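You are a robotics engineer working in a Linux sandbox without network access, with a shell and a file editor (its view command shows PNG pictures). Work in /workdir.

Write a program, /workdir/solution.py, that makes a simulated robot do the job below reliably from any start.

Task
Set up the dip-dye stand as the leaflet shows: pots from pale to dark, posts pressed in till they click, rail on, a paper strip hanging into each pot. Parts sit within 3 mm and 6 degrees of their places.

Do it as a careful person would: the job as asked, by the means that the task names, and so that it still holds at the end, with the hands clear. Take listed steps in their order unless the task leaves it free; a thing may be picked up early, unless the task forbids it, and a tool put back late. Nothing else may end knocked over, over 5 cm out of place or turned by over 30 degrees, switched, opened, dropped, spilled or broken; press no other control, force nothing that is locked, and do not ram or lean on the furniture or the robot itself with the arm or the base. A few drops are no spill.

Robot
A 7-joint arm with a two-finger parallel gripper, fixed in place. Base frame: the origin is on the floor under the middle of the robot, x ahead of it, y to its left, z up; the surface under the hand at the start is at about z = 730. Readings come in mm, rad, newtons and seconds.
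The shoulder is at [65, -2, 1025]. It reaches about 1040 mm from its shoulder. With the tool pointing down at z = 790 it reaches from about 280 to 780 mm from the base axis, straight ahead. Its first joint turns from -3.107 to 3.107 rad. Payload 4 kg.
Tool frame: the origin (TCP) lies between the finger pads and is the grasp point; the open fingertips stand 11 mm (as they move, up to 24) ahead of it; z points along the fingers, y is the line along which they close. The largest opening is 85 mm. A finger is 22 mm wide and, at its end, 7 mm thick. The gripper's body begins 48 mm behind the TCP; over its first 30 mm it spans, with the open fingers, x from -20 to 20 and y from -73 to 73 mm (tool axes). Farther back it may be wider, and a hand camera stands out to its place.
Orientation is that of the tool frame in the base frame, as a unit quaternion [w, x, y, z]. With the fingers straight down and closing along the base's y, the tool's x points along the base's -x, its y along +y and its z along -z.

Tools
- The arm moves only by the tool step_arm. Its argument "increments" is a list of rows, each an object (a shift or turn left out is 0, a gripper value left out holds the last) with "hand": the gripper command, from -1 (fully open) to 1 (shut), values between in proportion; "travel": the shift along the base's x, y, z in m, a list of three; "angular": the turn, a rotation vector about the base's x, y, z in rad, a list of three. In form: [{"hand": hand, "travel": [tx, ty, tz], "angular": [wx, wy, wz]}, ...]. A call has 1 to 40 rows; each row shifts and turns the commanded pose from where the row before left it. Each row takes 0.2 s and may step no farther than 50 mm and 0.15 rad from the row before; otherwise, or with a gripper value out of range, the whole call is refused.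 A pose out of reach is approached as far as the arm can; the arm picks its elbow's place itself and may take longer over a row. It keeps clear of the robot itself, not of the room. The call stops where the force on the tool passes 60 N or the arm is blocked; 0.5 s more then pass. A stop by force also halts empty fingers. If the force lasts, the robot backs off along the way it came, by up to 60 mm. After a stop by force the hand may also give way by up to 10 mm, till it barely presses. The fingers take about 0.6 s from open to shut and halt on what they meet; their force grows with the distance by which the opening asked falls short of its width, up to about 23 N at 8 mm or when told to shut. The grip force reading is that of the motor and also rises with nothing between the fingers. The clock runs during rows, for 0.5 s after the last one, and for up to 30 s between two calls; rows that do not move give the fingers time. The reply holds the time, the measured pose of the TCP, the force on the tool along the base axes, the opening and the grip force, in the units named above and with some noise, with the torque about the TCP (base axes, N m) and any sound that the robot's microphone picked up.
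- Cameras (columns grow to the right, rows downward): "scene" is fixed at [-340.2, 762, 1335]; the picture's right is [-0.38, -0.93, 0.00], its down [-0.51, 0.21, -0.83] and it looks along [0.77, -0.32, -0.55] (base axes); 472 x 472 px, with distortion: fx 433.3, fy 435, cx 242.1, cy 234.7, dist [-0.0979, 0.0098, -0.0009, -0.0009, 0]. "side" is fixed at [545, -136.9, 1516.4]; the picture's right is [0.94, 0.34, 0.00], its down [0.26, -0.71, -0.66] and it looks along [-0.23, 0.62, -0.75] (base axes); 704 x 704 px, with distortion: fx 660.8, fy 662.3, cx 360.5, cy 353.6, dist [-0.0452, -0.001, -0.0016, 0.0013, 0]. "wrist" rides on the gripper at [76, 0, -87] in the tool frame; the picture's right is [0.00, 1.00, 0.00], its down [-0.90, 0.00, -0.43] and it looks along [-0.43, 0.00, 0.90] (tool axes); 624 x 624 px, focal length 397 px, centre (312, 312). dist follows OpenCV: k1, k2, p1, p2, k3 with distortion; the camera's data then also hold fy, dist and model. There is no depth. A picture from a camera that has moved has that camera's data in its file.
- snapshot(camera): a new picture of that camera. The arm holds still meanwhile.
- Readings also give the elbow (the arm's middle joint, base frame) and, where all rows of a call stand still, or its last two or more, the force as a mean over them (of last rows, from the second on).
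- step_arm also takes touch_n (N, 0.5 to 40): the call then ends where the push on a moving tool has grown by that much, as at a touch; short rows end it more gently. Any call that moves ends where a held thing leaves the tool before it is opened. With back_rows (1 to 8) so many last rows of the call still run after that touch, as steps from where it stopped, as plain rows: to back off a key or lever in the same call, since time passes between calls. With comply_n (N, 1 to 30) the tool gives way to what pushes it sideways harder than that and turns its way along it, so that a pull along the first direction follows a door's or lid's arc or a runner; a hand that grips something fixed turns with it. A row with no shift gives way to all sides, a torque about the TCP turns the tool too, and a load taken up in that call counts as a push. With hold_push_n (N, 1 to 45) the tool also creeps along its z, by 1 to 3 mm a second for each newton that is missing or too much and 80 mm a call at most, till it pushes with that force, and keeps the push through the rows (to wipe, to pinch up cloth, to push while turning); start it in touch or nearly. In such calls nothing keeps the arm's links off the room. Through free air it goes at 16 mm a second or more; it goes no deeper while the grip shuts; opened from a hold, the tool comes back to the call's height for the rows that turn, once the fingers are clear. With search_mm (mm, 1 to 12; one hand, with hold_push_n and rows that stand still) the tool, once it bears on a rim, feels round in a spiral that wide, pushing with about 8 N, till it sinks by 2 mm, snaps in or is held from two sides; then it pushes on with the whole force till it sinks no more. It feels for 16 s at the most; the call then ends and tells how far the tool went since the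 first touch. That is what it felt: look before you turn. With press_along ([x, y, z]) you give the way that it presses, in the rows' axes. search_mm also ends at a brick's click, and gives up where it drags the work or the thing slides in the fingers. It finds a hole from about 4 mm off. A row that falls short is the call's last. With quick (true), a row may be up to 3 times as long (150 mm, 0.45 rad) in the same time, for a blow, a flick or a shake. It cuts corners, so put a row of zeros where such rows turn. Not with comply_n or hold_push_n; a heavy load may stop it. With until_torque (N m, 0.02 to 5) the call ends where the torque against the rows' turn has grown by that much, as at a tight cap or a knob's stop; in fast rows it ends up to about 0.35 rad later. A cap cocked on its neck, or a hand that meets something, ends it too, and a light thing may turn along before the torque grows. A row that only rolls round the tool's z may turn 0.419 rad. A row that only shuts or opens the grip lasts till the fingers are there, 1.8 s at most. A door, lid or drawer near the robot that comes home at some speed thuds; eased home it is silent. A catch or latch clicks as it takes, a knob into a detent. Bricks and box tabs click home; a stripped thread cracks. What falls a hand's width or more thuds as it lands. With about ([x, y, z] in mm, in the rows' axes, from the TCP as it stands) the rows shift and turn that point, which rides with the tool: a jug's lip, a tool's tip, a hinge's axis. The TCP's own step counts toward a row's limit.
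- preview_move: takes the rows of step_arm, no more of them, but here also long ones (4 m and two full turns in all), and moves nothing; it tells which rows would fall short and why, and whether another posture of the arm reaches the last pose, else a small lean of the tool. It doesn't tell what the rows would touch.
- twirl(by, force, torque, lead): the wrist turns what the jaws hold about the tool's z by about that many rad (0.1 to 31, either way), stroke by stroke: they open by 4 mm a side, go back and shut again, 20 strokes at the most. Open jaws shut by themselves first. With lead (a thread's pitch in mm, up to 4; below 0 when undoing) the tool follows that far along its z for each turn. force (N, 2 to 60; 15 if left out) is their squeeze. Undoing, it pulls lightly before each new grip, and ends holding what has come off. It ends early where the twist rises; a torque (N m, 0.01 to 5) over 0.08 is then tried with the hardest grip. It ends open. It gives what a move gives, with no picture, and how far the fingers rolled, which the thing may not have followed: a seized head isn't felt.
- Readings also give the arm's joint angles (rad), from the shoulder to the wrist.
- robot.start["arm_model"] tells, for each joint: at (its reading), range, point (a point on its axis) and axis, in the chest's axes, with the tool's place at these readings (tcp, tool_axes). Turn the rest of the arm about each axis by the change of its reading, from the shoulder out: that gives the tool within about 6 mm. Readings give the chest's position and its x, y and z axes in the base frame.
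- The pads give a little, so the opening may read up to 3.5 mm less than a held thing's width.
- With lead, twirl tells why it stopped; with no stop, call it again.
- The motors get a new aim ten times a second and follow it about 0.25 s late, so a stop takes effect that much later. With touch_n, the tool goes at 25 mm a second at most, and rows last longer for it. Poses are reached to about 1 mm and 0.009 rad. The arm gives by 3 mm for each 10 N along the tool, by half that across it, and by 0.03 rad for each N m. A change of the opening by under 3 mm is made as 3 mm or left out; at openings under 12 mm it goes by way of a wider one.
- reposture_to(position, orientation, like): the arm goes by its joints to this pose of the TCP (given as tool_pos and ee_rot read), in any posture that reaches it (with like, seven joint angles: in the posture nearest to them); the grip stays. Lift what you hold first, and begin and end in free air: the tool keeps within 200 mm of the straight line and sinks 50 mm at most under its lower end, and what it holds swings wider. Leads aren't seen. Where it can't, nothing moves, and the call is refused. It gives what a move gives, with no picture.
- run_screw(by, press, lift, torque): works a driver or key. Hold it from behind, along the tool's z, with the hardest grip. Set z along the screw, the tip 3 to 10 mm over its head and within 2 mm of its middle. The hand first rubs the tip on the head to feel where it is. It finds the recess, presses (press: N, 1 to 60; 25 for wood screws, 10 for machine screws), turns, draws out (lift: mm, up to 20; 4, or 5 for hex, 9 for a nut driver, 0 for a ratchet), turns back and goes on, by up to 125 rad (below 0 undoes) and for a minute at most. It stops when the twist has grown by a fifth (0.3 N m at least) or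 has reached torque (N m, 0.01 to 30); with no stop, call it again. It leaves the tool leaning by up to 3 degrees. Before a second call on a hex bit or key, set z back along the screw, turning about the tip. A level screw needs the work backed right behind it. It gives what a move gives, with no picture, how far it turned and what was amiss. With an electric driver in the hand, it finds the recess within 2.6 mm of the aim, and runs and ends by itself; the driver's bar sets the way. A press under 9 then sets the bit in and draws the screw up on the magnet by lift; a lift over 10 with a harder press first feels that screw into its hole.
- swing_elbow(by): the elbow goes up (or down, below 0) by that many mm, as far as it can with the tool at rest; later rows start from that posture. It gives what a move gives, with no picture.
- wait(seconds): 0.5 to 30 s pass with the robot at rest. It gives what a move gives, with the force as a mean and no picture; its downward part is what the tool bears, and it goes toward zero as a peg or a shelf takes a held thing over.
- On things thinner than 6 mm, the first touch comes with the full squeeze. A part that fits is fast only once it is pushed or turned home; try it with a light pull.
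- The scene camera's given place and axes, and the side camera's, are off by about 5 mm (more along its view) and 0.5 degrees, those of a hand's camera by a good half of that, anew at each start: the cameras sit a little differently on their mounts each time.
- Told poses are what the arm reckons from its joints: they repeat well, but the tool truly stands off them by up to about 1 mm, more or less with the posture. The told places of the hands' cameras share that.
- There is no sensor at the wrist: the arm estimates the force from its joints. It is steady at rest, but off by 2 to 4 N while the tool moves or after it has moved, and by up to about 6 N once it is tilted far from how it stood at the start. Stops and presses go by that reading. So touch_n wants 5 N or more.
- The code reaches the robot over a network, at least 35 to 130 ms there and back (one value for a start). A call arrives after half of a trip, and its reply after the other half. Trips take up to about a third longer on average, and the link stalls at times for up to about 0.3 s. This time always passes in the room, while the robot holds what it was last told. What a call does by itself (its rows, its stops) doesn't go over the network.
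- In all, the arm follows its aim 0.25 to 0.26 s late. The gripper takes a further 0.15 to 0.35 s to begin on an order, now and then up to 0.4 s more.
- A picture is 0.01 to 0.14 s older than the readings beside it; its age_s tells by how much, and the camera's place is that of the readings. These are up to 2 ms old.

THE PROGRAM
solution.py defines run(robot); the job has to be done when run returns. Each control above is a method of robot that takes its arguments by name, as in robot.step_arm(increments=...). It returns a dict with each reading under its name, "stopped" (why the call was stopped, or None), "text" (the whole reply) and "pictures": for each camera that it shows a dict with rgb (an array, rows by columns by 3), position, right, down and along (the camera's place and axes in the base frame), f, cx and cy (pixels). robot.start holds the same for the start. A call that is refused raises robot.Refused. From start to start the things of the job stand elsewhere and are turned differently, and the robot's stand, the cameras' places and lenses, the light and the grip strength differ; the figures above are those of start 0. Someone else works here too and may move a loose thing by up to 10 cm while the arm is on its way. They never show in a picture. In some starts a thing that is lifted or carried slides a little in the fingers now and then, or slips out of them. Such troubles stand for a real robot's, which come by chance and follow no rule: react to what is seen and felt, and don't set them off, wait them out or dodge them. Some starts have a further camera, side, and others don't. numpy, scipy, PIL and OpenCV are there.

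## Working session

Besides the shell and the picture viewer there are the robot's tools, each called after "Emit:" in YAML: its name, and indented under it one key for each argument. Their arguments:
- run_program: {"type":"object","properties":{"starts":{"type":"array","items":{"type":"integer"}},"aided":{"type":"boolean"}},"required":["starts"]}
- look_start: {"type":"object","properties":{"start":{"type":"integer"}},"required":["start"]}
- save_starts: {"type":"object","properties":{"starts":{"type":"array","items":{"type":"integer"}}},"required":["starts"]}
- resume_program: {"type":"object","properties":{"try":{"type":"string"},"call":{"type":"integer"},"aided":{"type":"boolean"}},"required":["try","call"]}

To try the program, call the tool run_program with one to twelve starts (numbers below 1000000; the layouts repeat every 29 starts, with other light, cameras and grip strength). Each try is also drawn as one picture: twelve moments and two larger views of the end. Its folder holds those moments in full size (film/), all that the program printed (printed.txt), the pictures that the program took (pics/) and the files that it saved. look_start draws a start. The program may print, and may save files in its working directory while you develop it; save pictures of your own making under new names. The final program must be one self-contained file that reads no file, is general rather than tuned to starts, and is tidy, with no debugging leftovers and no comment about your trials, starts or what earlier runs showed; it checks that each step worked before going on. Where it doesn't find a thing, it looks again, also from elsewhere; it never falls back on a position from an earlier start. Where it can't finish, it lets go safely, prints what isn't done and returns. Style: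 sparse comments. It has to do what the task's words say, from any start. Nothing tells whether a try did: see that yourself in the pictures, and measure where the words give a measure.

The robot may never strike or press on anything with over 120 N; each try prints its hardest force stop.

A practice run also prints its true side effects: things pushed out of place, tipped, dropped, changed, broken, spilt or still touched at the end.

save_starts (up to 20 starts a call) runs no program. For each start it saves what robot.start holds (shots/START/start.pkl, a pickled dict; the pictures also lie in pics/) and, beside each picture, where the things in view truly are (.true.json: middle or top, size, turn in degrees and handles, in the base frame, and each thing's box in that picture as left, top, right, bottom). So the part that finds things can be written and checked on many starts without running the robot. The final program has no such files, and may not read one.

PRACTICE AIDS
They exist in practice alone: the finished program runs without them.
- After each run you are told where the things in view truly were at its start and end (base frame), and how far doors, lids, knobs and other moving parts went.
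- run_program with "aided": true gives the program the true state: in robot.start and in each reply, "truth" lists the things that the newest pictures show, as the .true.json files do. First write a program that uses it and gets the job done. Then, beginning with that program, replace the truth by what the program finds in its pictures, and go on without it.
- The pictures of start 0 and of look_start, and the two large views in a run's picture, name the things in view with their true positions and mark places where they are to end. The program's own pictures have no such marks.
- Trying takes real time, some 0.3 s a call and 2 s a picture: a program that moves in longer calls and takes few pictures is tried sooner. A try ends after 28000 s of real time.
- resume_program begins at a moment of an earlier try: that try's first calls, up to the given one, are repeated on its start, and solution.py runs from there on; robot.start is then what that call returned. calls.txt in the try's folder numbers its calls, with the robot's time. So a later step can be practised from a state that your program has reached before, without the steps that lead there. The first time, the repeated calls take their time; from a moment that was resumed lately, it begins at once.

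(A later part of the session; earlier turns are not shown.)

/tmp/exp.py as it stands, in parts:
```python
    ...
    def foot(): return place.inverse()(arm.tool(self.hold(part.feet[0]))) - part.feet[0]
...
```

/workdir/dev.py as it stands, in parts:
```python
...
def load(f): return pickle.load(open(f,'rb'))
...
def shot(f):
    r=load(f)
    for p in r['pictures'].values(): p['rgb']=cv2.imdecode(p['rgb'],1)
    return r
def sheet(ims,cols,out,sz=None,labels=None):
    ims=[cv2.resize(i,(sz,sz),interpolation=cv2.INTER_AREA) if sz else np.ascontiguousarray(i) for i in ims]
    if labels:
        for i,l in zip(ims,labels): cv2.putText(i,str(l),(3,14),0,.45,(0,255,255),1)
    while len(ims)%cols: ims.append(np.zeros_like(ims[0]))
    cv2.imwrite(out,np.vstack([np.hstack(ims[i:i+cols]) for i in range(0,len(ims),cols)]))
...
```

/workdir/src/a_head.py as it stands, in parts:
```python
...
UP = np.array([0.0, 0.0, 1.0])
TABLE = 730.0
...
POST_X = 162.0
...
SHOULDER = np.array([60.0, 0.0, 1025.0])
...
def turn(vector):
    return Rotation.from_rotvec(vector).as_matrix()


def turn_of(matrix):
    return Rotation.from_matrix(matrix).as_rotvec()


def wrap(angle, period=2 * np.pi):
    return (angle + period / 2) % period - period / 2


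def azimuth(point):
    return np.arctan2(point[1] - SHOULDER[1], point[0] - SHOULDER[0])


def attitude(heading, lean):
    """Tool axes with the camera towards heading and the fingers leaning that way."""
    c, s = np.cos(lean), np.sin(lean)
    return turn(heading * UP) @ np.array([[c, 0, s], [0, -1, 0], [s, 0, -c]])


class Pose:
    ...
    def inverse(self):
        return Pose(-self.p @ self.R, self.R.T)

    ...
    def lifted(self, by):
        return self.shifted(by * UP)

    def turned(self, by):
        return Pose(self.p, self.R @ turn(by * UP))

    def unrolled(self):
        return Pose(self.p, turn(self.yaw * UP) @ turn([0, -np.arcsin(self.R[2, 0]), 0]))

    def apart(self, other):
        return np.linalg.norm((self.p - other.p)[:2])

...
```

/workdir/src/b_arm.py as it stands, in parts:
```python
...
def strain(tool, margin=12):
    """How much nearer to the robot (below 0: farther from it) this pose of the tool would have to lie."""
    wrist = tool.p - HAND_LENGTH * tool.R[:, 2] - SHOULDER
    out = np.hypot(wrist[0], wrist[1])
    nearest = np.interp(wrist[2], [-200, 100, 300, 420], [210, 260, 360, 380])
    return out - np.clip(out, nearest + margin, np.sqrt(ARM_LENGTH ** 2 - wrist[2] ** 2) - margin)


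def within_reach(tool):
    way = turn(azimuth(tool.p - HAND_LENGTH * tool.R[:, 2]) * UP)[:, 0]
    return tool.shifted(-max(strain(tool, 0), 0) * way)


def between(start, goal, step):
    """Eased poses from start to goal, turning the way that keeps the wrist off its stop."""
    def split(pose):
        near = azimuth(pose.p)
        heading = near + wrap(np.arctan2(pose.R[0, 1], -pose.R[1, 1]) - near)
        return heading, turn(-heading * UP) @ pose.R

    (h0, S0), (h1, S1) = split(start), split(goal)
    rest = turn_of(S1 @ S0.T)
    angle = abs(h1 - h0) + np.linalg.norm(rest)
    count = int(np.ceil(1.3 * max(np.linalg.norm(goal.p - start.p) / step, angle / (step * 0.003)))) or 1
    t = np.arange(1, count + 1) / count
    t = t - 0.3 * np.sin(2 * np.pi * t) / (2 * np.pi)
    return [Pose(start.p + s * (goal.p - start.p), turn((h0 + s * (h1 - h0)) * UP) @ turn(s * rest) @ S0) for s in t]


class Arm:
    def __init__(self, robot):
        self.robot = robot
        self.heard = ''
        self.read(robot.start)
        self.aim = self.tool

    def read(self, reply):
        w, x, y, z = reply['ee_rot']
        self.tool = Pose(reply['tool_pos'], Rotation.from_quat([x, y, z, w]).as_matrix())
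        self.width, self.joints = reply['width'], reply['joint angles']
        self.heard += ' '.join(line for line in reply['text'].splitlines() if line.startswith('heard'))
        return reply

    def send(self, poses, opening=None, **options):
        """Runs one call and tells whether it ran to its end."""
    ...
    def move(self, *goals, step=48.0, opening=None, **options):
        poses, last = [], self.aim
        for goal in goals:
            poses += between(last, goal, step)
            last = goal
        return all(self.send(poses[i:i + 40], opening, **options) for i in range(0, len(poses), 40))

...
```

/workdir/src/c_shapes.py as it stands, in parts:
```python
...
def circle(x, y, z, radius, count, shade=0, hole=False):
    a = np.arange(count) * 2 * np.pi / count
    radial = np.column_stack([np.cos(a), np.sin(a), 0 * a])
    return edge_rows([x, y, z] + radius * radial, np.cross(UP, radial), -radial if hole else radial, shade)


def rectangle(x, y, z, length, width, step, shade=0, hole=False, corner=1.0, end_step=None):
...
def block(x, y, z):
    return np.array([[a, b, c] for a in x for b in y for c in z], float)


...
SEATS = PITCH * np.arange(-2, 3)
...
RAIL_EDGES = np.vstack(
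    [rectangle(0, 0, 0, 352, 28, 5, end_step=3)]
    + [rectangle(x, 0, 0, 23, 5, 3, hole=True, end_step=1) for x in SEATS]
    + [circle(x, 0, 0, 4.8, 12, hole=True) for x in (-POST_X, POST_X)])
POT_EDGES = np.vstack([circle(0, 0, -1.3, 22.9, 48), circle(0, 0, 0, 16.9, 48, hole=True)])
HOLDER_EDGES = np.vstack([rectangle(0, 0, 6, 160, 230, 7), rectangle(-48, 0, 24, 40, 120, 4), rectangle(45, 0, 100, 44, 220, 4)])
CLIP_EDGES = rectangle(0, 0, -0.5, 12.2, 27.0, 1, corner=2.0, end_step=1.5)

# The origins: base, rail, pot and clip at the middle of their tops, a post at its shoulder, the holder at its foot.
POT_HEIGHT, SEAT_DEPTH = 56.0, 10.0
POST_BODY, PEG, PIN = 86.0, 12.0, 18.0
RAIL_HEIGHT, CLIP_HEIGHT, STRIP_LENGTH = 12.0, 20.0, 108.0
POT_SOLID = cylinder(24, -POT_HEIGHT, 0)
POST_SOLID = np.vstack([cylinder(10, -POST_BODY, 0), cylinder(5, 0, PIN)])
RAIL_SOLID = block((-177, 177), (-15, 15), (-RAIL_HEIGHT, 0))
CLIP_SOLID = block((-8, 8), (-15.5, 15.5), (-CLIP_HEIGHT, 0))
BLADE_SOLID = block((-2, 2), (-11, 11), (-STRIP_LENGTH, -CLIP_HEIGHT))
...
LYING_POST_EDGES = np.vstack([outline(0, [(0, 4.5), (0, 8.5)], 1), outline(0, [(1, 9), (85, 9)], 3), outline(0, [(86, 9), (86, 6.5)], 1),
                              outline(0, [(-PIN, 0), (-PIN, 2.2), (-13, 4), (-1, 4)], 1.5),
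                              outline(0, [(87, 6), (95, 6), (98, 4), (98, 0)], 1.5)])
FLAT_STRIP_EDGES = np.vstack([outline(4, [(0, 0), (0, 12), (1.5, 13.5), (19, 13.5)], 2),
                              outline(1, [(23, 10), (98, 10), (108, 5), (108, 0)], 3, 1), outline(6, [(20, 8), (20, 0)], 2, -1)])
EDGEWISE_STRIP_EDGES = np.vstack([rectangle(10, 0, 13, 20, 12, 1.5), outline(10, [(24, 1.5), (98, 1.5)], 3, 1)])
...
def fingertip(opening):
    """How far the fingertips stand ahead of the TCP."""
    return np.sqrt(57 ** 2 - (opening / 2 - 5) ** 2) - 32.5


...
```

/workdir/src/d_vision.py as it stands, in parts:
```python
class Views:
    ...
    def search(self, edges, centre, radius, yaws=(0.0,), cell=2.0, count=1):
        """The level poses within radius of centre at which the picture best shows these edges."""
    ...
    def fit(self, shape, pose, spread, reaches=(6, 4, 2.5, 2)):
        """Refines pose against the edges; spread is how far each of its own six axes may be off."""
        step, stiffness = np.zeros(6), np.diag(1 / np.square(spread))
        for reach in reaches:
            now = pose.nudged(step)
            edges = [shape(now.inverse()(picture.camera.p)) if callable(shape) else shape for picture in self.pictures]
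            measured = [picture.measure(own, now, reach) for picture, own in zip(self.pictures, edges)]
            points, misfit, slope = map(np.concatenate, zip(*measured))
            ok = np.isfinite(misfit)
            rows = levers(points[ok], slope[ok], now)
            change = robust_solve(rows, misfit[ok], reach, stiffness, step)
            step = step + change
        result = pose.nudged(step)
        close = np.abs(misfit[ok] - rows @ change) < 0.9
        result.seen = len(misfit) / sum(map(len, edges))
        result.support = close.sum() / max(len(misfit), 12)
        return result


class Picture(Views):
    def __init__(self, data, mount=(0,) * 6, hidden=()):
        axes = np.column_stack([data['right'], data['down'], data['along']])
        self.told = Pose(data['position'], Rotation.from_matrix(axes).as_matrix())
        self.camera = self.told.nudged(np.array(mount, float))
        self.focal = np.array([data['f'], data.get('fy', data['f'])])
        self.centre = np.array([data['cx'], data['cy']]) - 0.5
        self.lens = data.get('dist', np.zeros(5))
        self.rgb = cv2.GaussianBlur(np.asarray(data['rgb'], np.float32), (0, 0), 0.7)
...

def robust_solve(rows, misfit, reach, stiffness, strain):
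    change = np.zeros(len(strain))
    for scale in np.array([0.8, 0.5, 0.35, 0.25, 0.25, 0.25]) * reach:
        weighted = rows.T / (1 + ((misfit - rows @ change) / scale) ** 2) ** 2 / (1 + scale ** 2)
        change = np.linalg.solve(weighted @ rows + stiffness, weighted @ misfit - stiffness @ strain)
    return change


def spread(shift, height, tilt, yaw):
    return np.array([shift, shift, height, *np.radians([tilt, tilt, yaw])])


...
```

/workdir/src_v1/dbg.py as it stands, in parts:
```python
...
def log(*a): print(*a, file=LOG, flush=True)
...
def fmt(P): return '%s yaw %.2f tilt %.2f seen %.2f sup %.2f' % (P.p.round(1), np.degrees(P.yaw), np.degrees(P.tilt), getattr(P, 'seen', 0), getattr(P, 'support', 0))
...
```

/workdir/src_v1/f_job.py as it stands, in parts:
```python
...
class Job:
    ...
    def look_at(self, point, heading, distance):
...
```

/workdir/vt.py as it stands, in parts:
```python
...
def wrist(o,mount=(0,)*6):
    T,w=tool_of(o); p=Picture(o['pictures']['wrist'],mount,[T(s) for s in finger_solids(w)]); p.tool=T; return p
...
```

```bash
cd /workdir; python - <<'E'
import pickle,numpy as np,glob
s=pickle.load(open(glob.glob('shots/*/start.pkl')[0],'rb'))
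am=s['arm_model']; 
for j in am['joints'] if 'joints' in am else am: print(j)
import json
R=[]
for d in sorted(glob.glob('shots/*'),key=lambda d:int(d.split('/')[1])):
    T={}
    for f in glob.glob(d+'/**/*.true.json',recursive=True):
        t=json.load(open(f)); t=t if isinstance(t,list) else t.get('things',t)
        for x in t: T[x['name']]=x
    b=T.get('dip stand base'); tr=T.get('dye tray')
    if b and tr:
        f=lambda c:(int(np.hypot(c[0]-60,c[1])),int(np.degrees(np.arctan2(c[1],c[0]-60))))
        print(d,'base',f(b['centre']),b['yaw'],'tray',f(tr['centre']),tr['yaw'],tr['size'])
print(T.keys())
E
```

```text
at
range
point
axis
slides
tcp
tool_axes
shots/0 base (545, 57) -42.0 tray (698, 82) -46.0 [190.0, 230.0, 12.0]
shots/3 base (514, 67) -52.0 tray (764, 89) -49.0 [190.0, 230.0, 12.0]
shots/5 base (569, 63) -37.0 tray (769, 88) -52.0 [190.0, 230.0, 12.0]
shots/7 base (543, 47) -41.0 tray (643, 75) -46.0 [190.0, 230.0, 12.0]
shots/8 base (510, 57) -52.0 tray (693, 83) -50.0 [190.0, 230.0, 12.0]
shots/9 base (518, 53) -40.0 tray (634, 81) -44.0 [190.0, 230.0, 12.0]
shots/10 base (487, 71) -34.0 tray (704, 94) -47.0 [190.0, 230.0, 12.0]
shots/13 base (549, 62) -44.0 tray (743, 84) -51.0 [190.0, 230.0, 12.0]
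shots/16 base (488, 56) -33.0 tray (667, 85) -44.0 [190.0, 230.0, 12.0]
shots/23 base (573, 66) -54.0 tray (776, 88) -53.0 [190.0, 230.0, 12.0]
shots/26 base (539, 46) -44.0 tray (651, 75) -48.0 [190.0, 230.0, 12.0]
shots/27 base (471, 48) -25.0 tray (612, 78) -45.0 [190.0, 230.0, 12.0]
dict_keys(['dip stand base', 'cream dye pot', 'yellow dye pot', 'orange dye pot', 'red dye pot', 'brown dye pot', 'slotted rail', 'paper strip', 'rail post'])
```

```bash
cd /workdir; python - <<'E'
import pickle,numpy as np,glob
s=pickle.load(open(glob.glob('shots/*/start.pkl')[0],'rb'))
print(s['arm_model']['range'])
from dev import *
ims=[]
for r in ('016_start23','016_start27','016_start30','016_start21'):
    fs=sorted(glob.glob(f'runs/{r}/s*look_at.pkl'))
    if len(fs)>4: ims.append(shot(fs[4])['pictures']['wrist']['rgb'][:,:,::-1])
sheet(ims[:3],3,'pics/a.png',500)
E
```

```text
[[-3.05433, 3.05433], [-2.19911, 2.19911], [-3.05433, 3.05433], [0.03491, 2.53073], [-3.05433, 3.05433], [-2.04204, 2.04204], [-3.05433, 3.05433]]
```

View /workdir/pics/a.png

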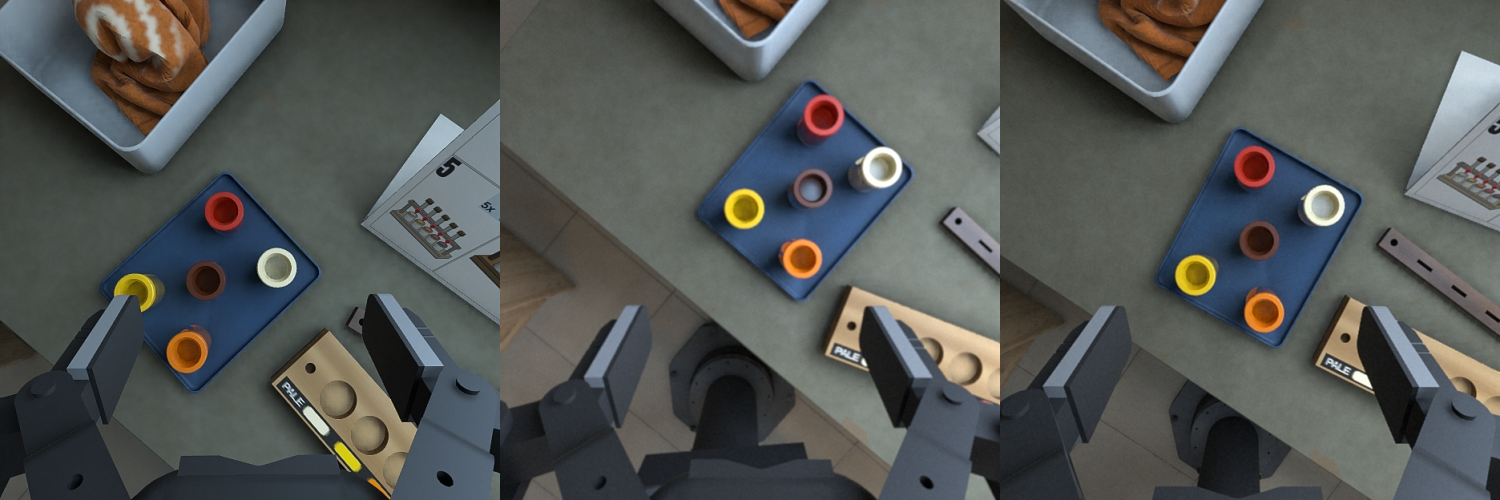

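```bash
cd /workdir; python - <<'E'
import re
a=open('src/a_head.py').read()
a=a.replace('''    def apart(self, other):''','''    def settled(self):
        """Without a tilt that is too small to be real."""
        return Pose.level(*self.p, self.yaw) if self.tilt < 0.04 else self

    def apart(self, other):''')
open('src/a_head.py','w').write(a)

b=open('src/b_arm.py').read()
old=b[b.index('def between('):b.index('class Arm:')]
new='''def heading_of(tool):
    return np.arctan2(tool.R[0, 1], -tool.R[1, 1])


def path(stops, step, wrist):
    """Eased poses through the stops, turning the way that keeps the wrist, now at this angle, off its end."""
    poses = []
    for start, goal in zip(stops, stops[1:]):
        wrist -= wrap(azimuth(goal.p) - azimuth(start.p))
        spins = wrap(heading_of(goal) - heading_of(start)) + 2 * np.pi * np.arange(-1, 2)
        spin = spins[np.argmin(np.abs(wrist + spins) + 0.05 * np.abs(spins))]
        wrist += spin
        rest = turn_of(turn(-spin * UP) @ goal.R @ start.R.T)
        angle = abs(spin) + np.linalg.norm(rest)
        count = int(np.ceil(1.3 * max(np.linalg.norm(goal.p - start.p) / step, angle / (step * 0.003)))) or 1
        t = np.arange(1, count + 1) / count
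        poses += [Pose(start.p + s * (goal.p - start.p), turn(s * spin * UP) @ turn(s * rest) @ start.R)
                  for s in t - 0.3 * np.sin(2 * np.pi * t) / (2 * np.pi)]
    return poses


'''
b=b.replace(old,new)
old=b[b.index('        poses, last = [], self.aim\n        for goal in goals'):b.index('        return all(self.send(poses[i:i + 40]')]
b=b.replace(old,'        poses = path([self.aim, *goals], step, self.joints[6])\n')
b=b.replace('''def within_reach(tool):''','''def effort(tool, lift=0.0):
    """0 if the arm reaches this pose in comfort and can lift from it, else more."""
    twist = abs(wrap(heading_of(tool) - azimuth(tool.p)))
    return max(abs(strain(tool)), abs(strain(tool.lifted(lift)))) + 10 * max(twist - 2.4, 0)


def within_reach(tool):''')
open('src/b_arm.py','w').write(b)

c=open('src/c_shapes.py').read()
c=c.replace('''CLIP_EDGES = ''','''TRAY_EDGES = rectangle(0, 0, 12, 189, 229, 5, corner=10)
CLIP_EDGES = ''',1).replace("the holder at its foot.","holder and tray at their feet.")
c+='''

def hand_points(opening):
    """Points all through the fingers, the gripper, its camera and the wrist."""
    def filled(*spans):
        return block(*[np.linspace(low, high, int(np.ceil((high - low) / 9)) + 1) for low, high in spans])

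    tip, half = fingertip(opening), opening / 2
    side = np.vstack([filled((-11, 11), (half, half + 7), (tip - 38, tip)), filled((-13, 13), (half, half + 16), (tip - 45, tip - 20)),
                      filled((-19, 19), (half, half + 42), (-48, tip - 46))])
    return np.vstack([side, side * [1, -1, 1], filled((-20, 20), (-66, 66), (-78, -48)), filled((50, 100), (-24, 24), (-125, -75))]
                     + [circle(0, 0, z, 38 if z > -150 else 48, 24)[:, :3] for z in range(-80, -320, -10)])


def clearance(points, obstacles):
    """How far the points keep from obstacles, each a rounded block (pose of its top, half sides, radius) down to the table."""
    room = np.inf
    for top, half, radius in obstacles:
        local = top.inverse()(points)
        beyond = np.abs(local[:, :2]) - half
        aside = np.linalg.norm(np.maximum(beyond, 0), axis=1) + np.minimum(beyond.max(1), 0) - radius
        room = min(room, np.maximum(aside, local[:, 2]).min())
    return room
'''
open('src/c_shapes.py','w').write(c)

d=open('src/d_vision.py').read()
d=d.replace('''class Picture(Views):''','''    def locate(self, edges, centre, radius):
        """The pose of a large thing on the table near centre, or None."""
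        for _, guess in self.search(edges, [*centre[:2], TABLE], radius, np.radians(np.arange(0, 360, 3)), 3.0, 3):
            pose = self.fit(edges, guess, spread(4, 0.5, 0.05, 2))
            log('   locate', round(_, 2), fmt(pose))  #DBG
            if pose.support > 0.55:
                return pose
        return None


class Picture(Views):''').replace("        return result\n\n\n    def locate","        return result\n\n    def locate")
d=d.replace("def robust_solve(rows, misfit, reach, stiffness, strain):\n    change = np.zeros(len(strain))","def robust_solve(rows, misfit, reach, stiffness, so_far):\n    change = np.zeros(len(so_far))").replace("stiffness @ strain)","stiffness @ so_far)")
open('src/d_vision.py','w').write(d)
E
cat > src/e_parts.py <<'E'


def facing(pose):
    """The same pose or its half turn, whichever the wrist reaches better."""
    return pose.turned(np.pi * round(wrap(azimuth(pose.p) + 0.5 - pose.yaw) / np.pi))


class Lying:
    """A way in which a post or a strip can lie, with its axis rise over the ground."""
    hover, draw, spare, proof, keyed, sure = 60.0, 40.0, 6.0, 0.6, True, 0.75
    yaws, freedom = np.radians(np.arange(0, 360, 5)), np.r_[4, 4, 6, np.radians([0.1, 8, 4])]

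    def __init__(self, edges, rise, width, squeeze, grips, roll=0.0):
        self.edges = self.outline = edges
        self.rise, self.width, self.squeeze, self.grips, self.roll = rise, width, squeeze, grips, roll
        self.opening = width + 12
        self.heights = rise + np.array([2, 12, 24, 36, 48, 60, 72, 86, 100, 112, 124])

    def tool_for(self, pose, along, heading, lean):
        R = pose.unrolled().R @ attitude(heading, lean)
        tip = pose([along, 0, 2 + 11 * abs(np.sin(lean)) - self.rise])
        return Pose(tip - fingertip(self.width) * R[:, 2], R)

    def low_grasp(self, pose):
        """The grasp from behind its head, with which it can be turned upright."""
        return self.tool_for(pose, 12, 0, np.radians(65))


class Part:
    """A part's x axis is the heading of the hand that holds it.

    pad is the point of the tool that goes to its point grip; feet are the points that enter its place,
    by entry; it is carried with them at level, and looked at gap over its place and back from it.
    If it strays, it may stand with its origin at one of the heights, or lie in one of the ways.
    """
    pad, grip = np.array([0, 0, 5.0]), np.array([0, 0, -12.0])
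    lean, pace, gap, back, squeeze, spare = 15, 40, 14.0, 0.0, 0.0, 0.0
    home, stored, keyed = (310, 0), (), False
    heights, ways, yaws, sure = (), (), (0.0,), 0.75
    freedom = spread(3, 6, 3, 0.1)

    def __init__(self, name, x, z, yaw):
        self.name, self.place = name, Pose.level(x, 0, z, yaw)

    def tool_for(self, pose):
        """The grasp with the least lean that the arm can also lift from."""
        turns = [pose.R @ attitude(0, lean) for lean in np.radians(np.arange(self.lean, 41 if self.lean else 1, 2))]
        return min((Pose(pose(self.grip) - R @ self.pad, R) for R in turns), key=lambda tool: effort(tool, max(self.hover, self.draw)))

    def obstacle(self, pose):
        half, radius, top = self.footprint
        return pose.lifted(top), half, radius

    def turned_for_grasp(self, pose, obstacles):
        """A round part may be taken from the side where the hand has room."""
        if self.keyed:
            return facing(pose)
        hand, ahead = hand_points(self.opening), pose.turned(azimuth(pose.p) - pose.yaw)

        def cost(swing):
            tool = self.tool_for(ahead.turned(swing))
            return 3 * abs(swing) - 2 * min(clearance(tool(hand), obstacles), 10) + effort(tool, self.hover)
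        return ahead.turned(min(np.radians(np.arange(-90, 91, 10)), key=cost))

    def choose(self, found, pending):
        return min(found, key=lambda pose: np.linalg.norm(pose.p - SHOULDER), default=None)

    def spot(self, picture, centre, holder):
        """Such parts where they are kept."""
        fits = [picture.fit(self.edges, holder @ Pose.level(*at, np.pi / 2), spread(1.5, 0.3, 0.3, 2), (4, 2.5, 2))
                for at in (self.stored if holder else ())]
        log('   in holder', [round(f.support, 2) for f in fits])  #DBG
        return [pose for pose in fits if pose.support > self.proof]

    def resembles(self, picture, pose):
        return True


class Pot(Part):
    width, opening, hover, draw, pace = 45.0, 63.0, 60.0, 20.0, 30
    feet, entry, slack, level = np.array([[0, 0, -POT_HEIGHT]]), SEAT_DEPTH, 0.7, TABLE + 84
    edges = outline = POT_EDGES
    held_edges, solids, proof, footprint = staticmethod(held_pot_edges), [POT_SOLID], 0.6, ((0, 0), 23, 0)
    home, heights = (-320, 45), (58, 70, 82)
    # Hue in degrees, chroma and brightness, from pale to dark.
    TONES = [(55, 20, 225), (52, 150, 215), (25, 145, 220), (-1, 112, 178), (0, 30, 100)]

    def __init__(self, name, index):
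        super().__init__(name, SEATS[index], POT_HEIGHT - SEAT_DEPTH, 0)
        self.tone = self.TONES[index]

    @staticmethod
    def colour(picture, pose):
        return picture.colour(pose(circle(0, 0, 0, 20, 40)[:, :3]))

    def mismatch(self, rgb):
        if rgb is None:
            return 1000.0
        (red, green, blue), (hue, chroma, brightness) = rgb, self.tone
        off_hue = wrap(np.arctan2(np.sqrt(3) * (green - blue), 2 * red - green - blue) - np.radians(hue))
        return ((off_hue * min(chroma, np.ptp(rgb)) / 14) ** 2 + ((np.sqrt(np.ptp(rgb)) - np.sqrt(chroma)) / 1.5) ** 2
                + (np.log(max(rgb) / brightness) / 0.2) ** 2)

    def resembles(self, picture, pose):
        rgb = self.colour(picture, pose)
        best = min(part.mismatch(rgb) for part in PARTS if isinstance(part, Pot))
        log('   resembles', rgb, round(self.mismatch(rgb), 1), round(best, 1))  #DBG
        return self.mismatch(rgb) < min(best + 10, 60)

    def spot(self, picture, centre, holder):
        found = []
        for score, guess in picture.search(POT_EDGES, [*centre[:2], TABLE + 60], 260, count=10):
            pose = picture.fit(POT_EDGES, guess, spread(3, 3, 0.1, 0.1))
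            pose.colour = self.colour(picture, pose)
            if score > 0.3: log('   pot', round(score, 2), fmt(pose), pose.colour)  #DBG
            if score > 0.45 and pose.support > self.proof and pose.colour is not None:
                found.append(pose)
        return found

    def choose(self, found, pending):
        pots = [part for part in pending if isinstance(part, Pot)]
        costs = np.array([[pot.mismatch(pose.colour) for pose in found] for pot in pots]).reshape(len(pots), -1)
        log('   costs', costs.round(0).tolist())  #DBG
        return next((found[j] for i, j in zip(*linear_sum_assignment(costs)) if pots[i] is self and costs[i, j] < 40), None)


class Post(Part):
    width, opening, hover, draw, back = 18.0, 34.0, 75.0, 25.0, 16.0
    feet, entry, slack, level = np.array([[0, 0, -POST_BODY - PEG]]), PEG, 0.45, TABLE + 138
    edges = held_edges = staticmethod(post_edges)
    solids, proof, footprint = [POST_SOLID], 0.5, ((0, 0), 9, PIN)
    stored = [(-48, y, 109) for y in (-35, 35)]
    outline, heights = np.vstack([circle(0, 0, 0, 9, 28), circle(0, 0, PIN, 2.2, 8)]), (100, 111, 122)
    ways = [Lying(LYING_POST_EDGES, 9, 18, 0, (12, 43, 74))]


class Rail(Part):
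    width, opening, hover, draw, pace = 28.0, 45.0, 60.0, 15.0, 30
    pad, grip, lean = np.array([0, 0, 20.5]), np.array([0, 0, -6.0]), 0
    feet, entry, slack, level = np.array([[x, 0, -RAIL_HEIGHT] for x in (-POST_X, POST_X)]), PIN, 0.9, TABLE + 143
    edges = held_edges = outline = RAIL_EDGES
    solids, proof, footprint = [RAIL_SOLID], 0.5, ((176, 14), 0, 0)
    home, keyed = (15, 110), True
    heights, yaws, freedom = np.arange(12, 150, 12), np.radians(np.arange(0, 180, 1.5)), spread(3, 6, 4, 1)

    def spot(self, picture, centre, holder):
        guesses = picture.search(RAIL_EDGES, [*centre[:2], TABLE + RAIL_HEIGHT], 200, self.yaws, count=3)
        fits = [picture.fit(RAIL_EDGES, guess, spread(3, 0.5, 0.05, 1)) for _, guess in guesses]
        log('   rails', [(round(g[0], 2), fmt(f)) for g, f in zip(guesses, fits)])  #DBG
        return [pose for pose in fits if pose.support > 0.75 and pose.seen > 0.7][:1]


class Strip(Part):
    width, opening, squeeze, hover, draw = 27.5, 40.0, 21.5, 55.0, 96.0
    pad, grip = np.array([-3, 0, 19.0]), np.array([0, 0, -10.0])
    feet, entry, slack, level = np.array([[0, 0, -STRIP_LENGTH]]), STRIP_LENGTH - CLIP_HEIGHT, 0.6, TABLE + 152
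    edges, held_edges = staticmethod(clip_edges), staticmethod(held_strip_edges)
    solids, proof, gap, footprint = [CLIP_SOLID, BLADE_SOLID], 0.45, 28.0, ((6, 14), 0, 0)
    stored, keyed = [(45, 42 * k, 120) for k in range(-2, 3)], True
    ways = [Lying(FLAT_STRIP_EDGES, 6, 27.5, 21.5, (10,)), Lying(EDGEWISE_STRIP_EDGES, 13, 12, 7, (10,), np.radians(35))]


RAIL = Rail('the rail', 0, POST_BODY + RAIL_HEIGHT, 0)
PARTS = ([Pot(f'the {name} pot', i) for i, name in enumerate(('cream', 'yellow', 'orange', 'red', 'brown'))]
         + [Post(f'the post at the {end} end', x, POST_BODY, np.pi / 2) for end, x in (('pale', -POST_X), ('dark', POST_X))]
         + [RAIL]
         + [Strip(f'strip {i + 1}', x, POST_BODY + RAIL_HEIGHT + CLIP_HEIGHT, np.pi / 2) for i, x in enumerate(SEATS)])
E
grep -n "outline" src/c_shapes.py | head -3
```

```text
67:def outline(z, corners, step, shade=0):
78:LYING_POST_EDGES = np.vstack([outline(0, [(0, 4.5), (0, 8.5)], 1), outline(0, [(1, 9), (85, 9)], 3), outline(0, [(86, 9), (86, 6.5)], 1),
79:                              outline(0, [(-PIN, 0), (-PIN, 2.2), (-13, 4), (-1, 4)], 1.5),
```

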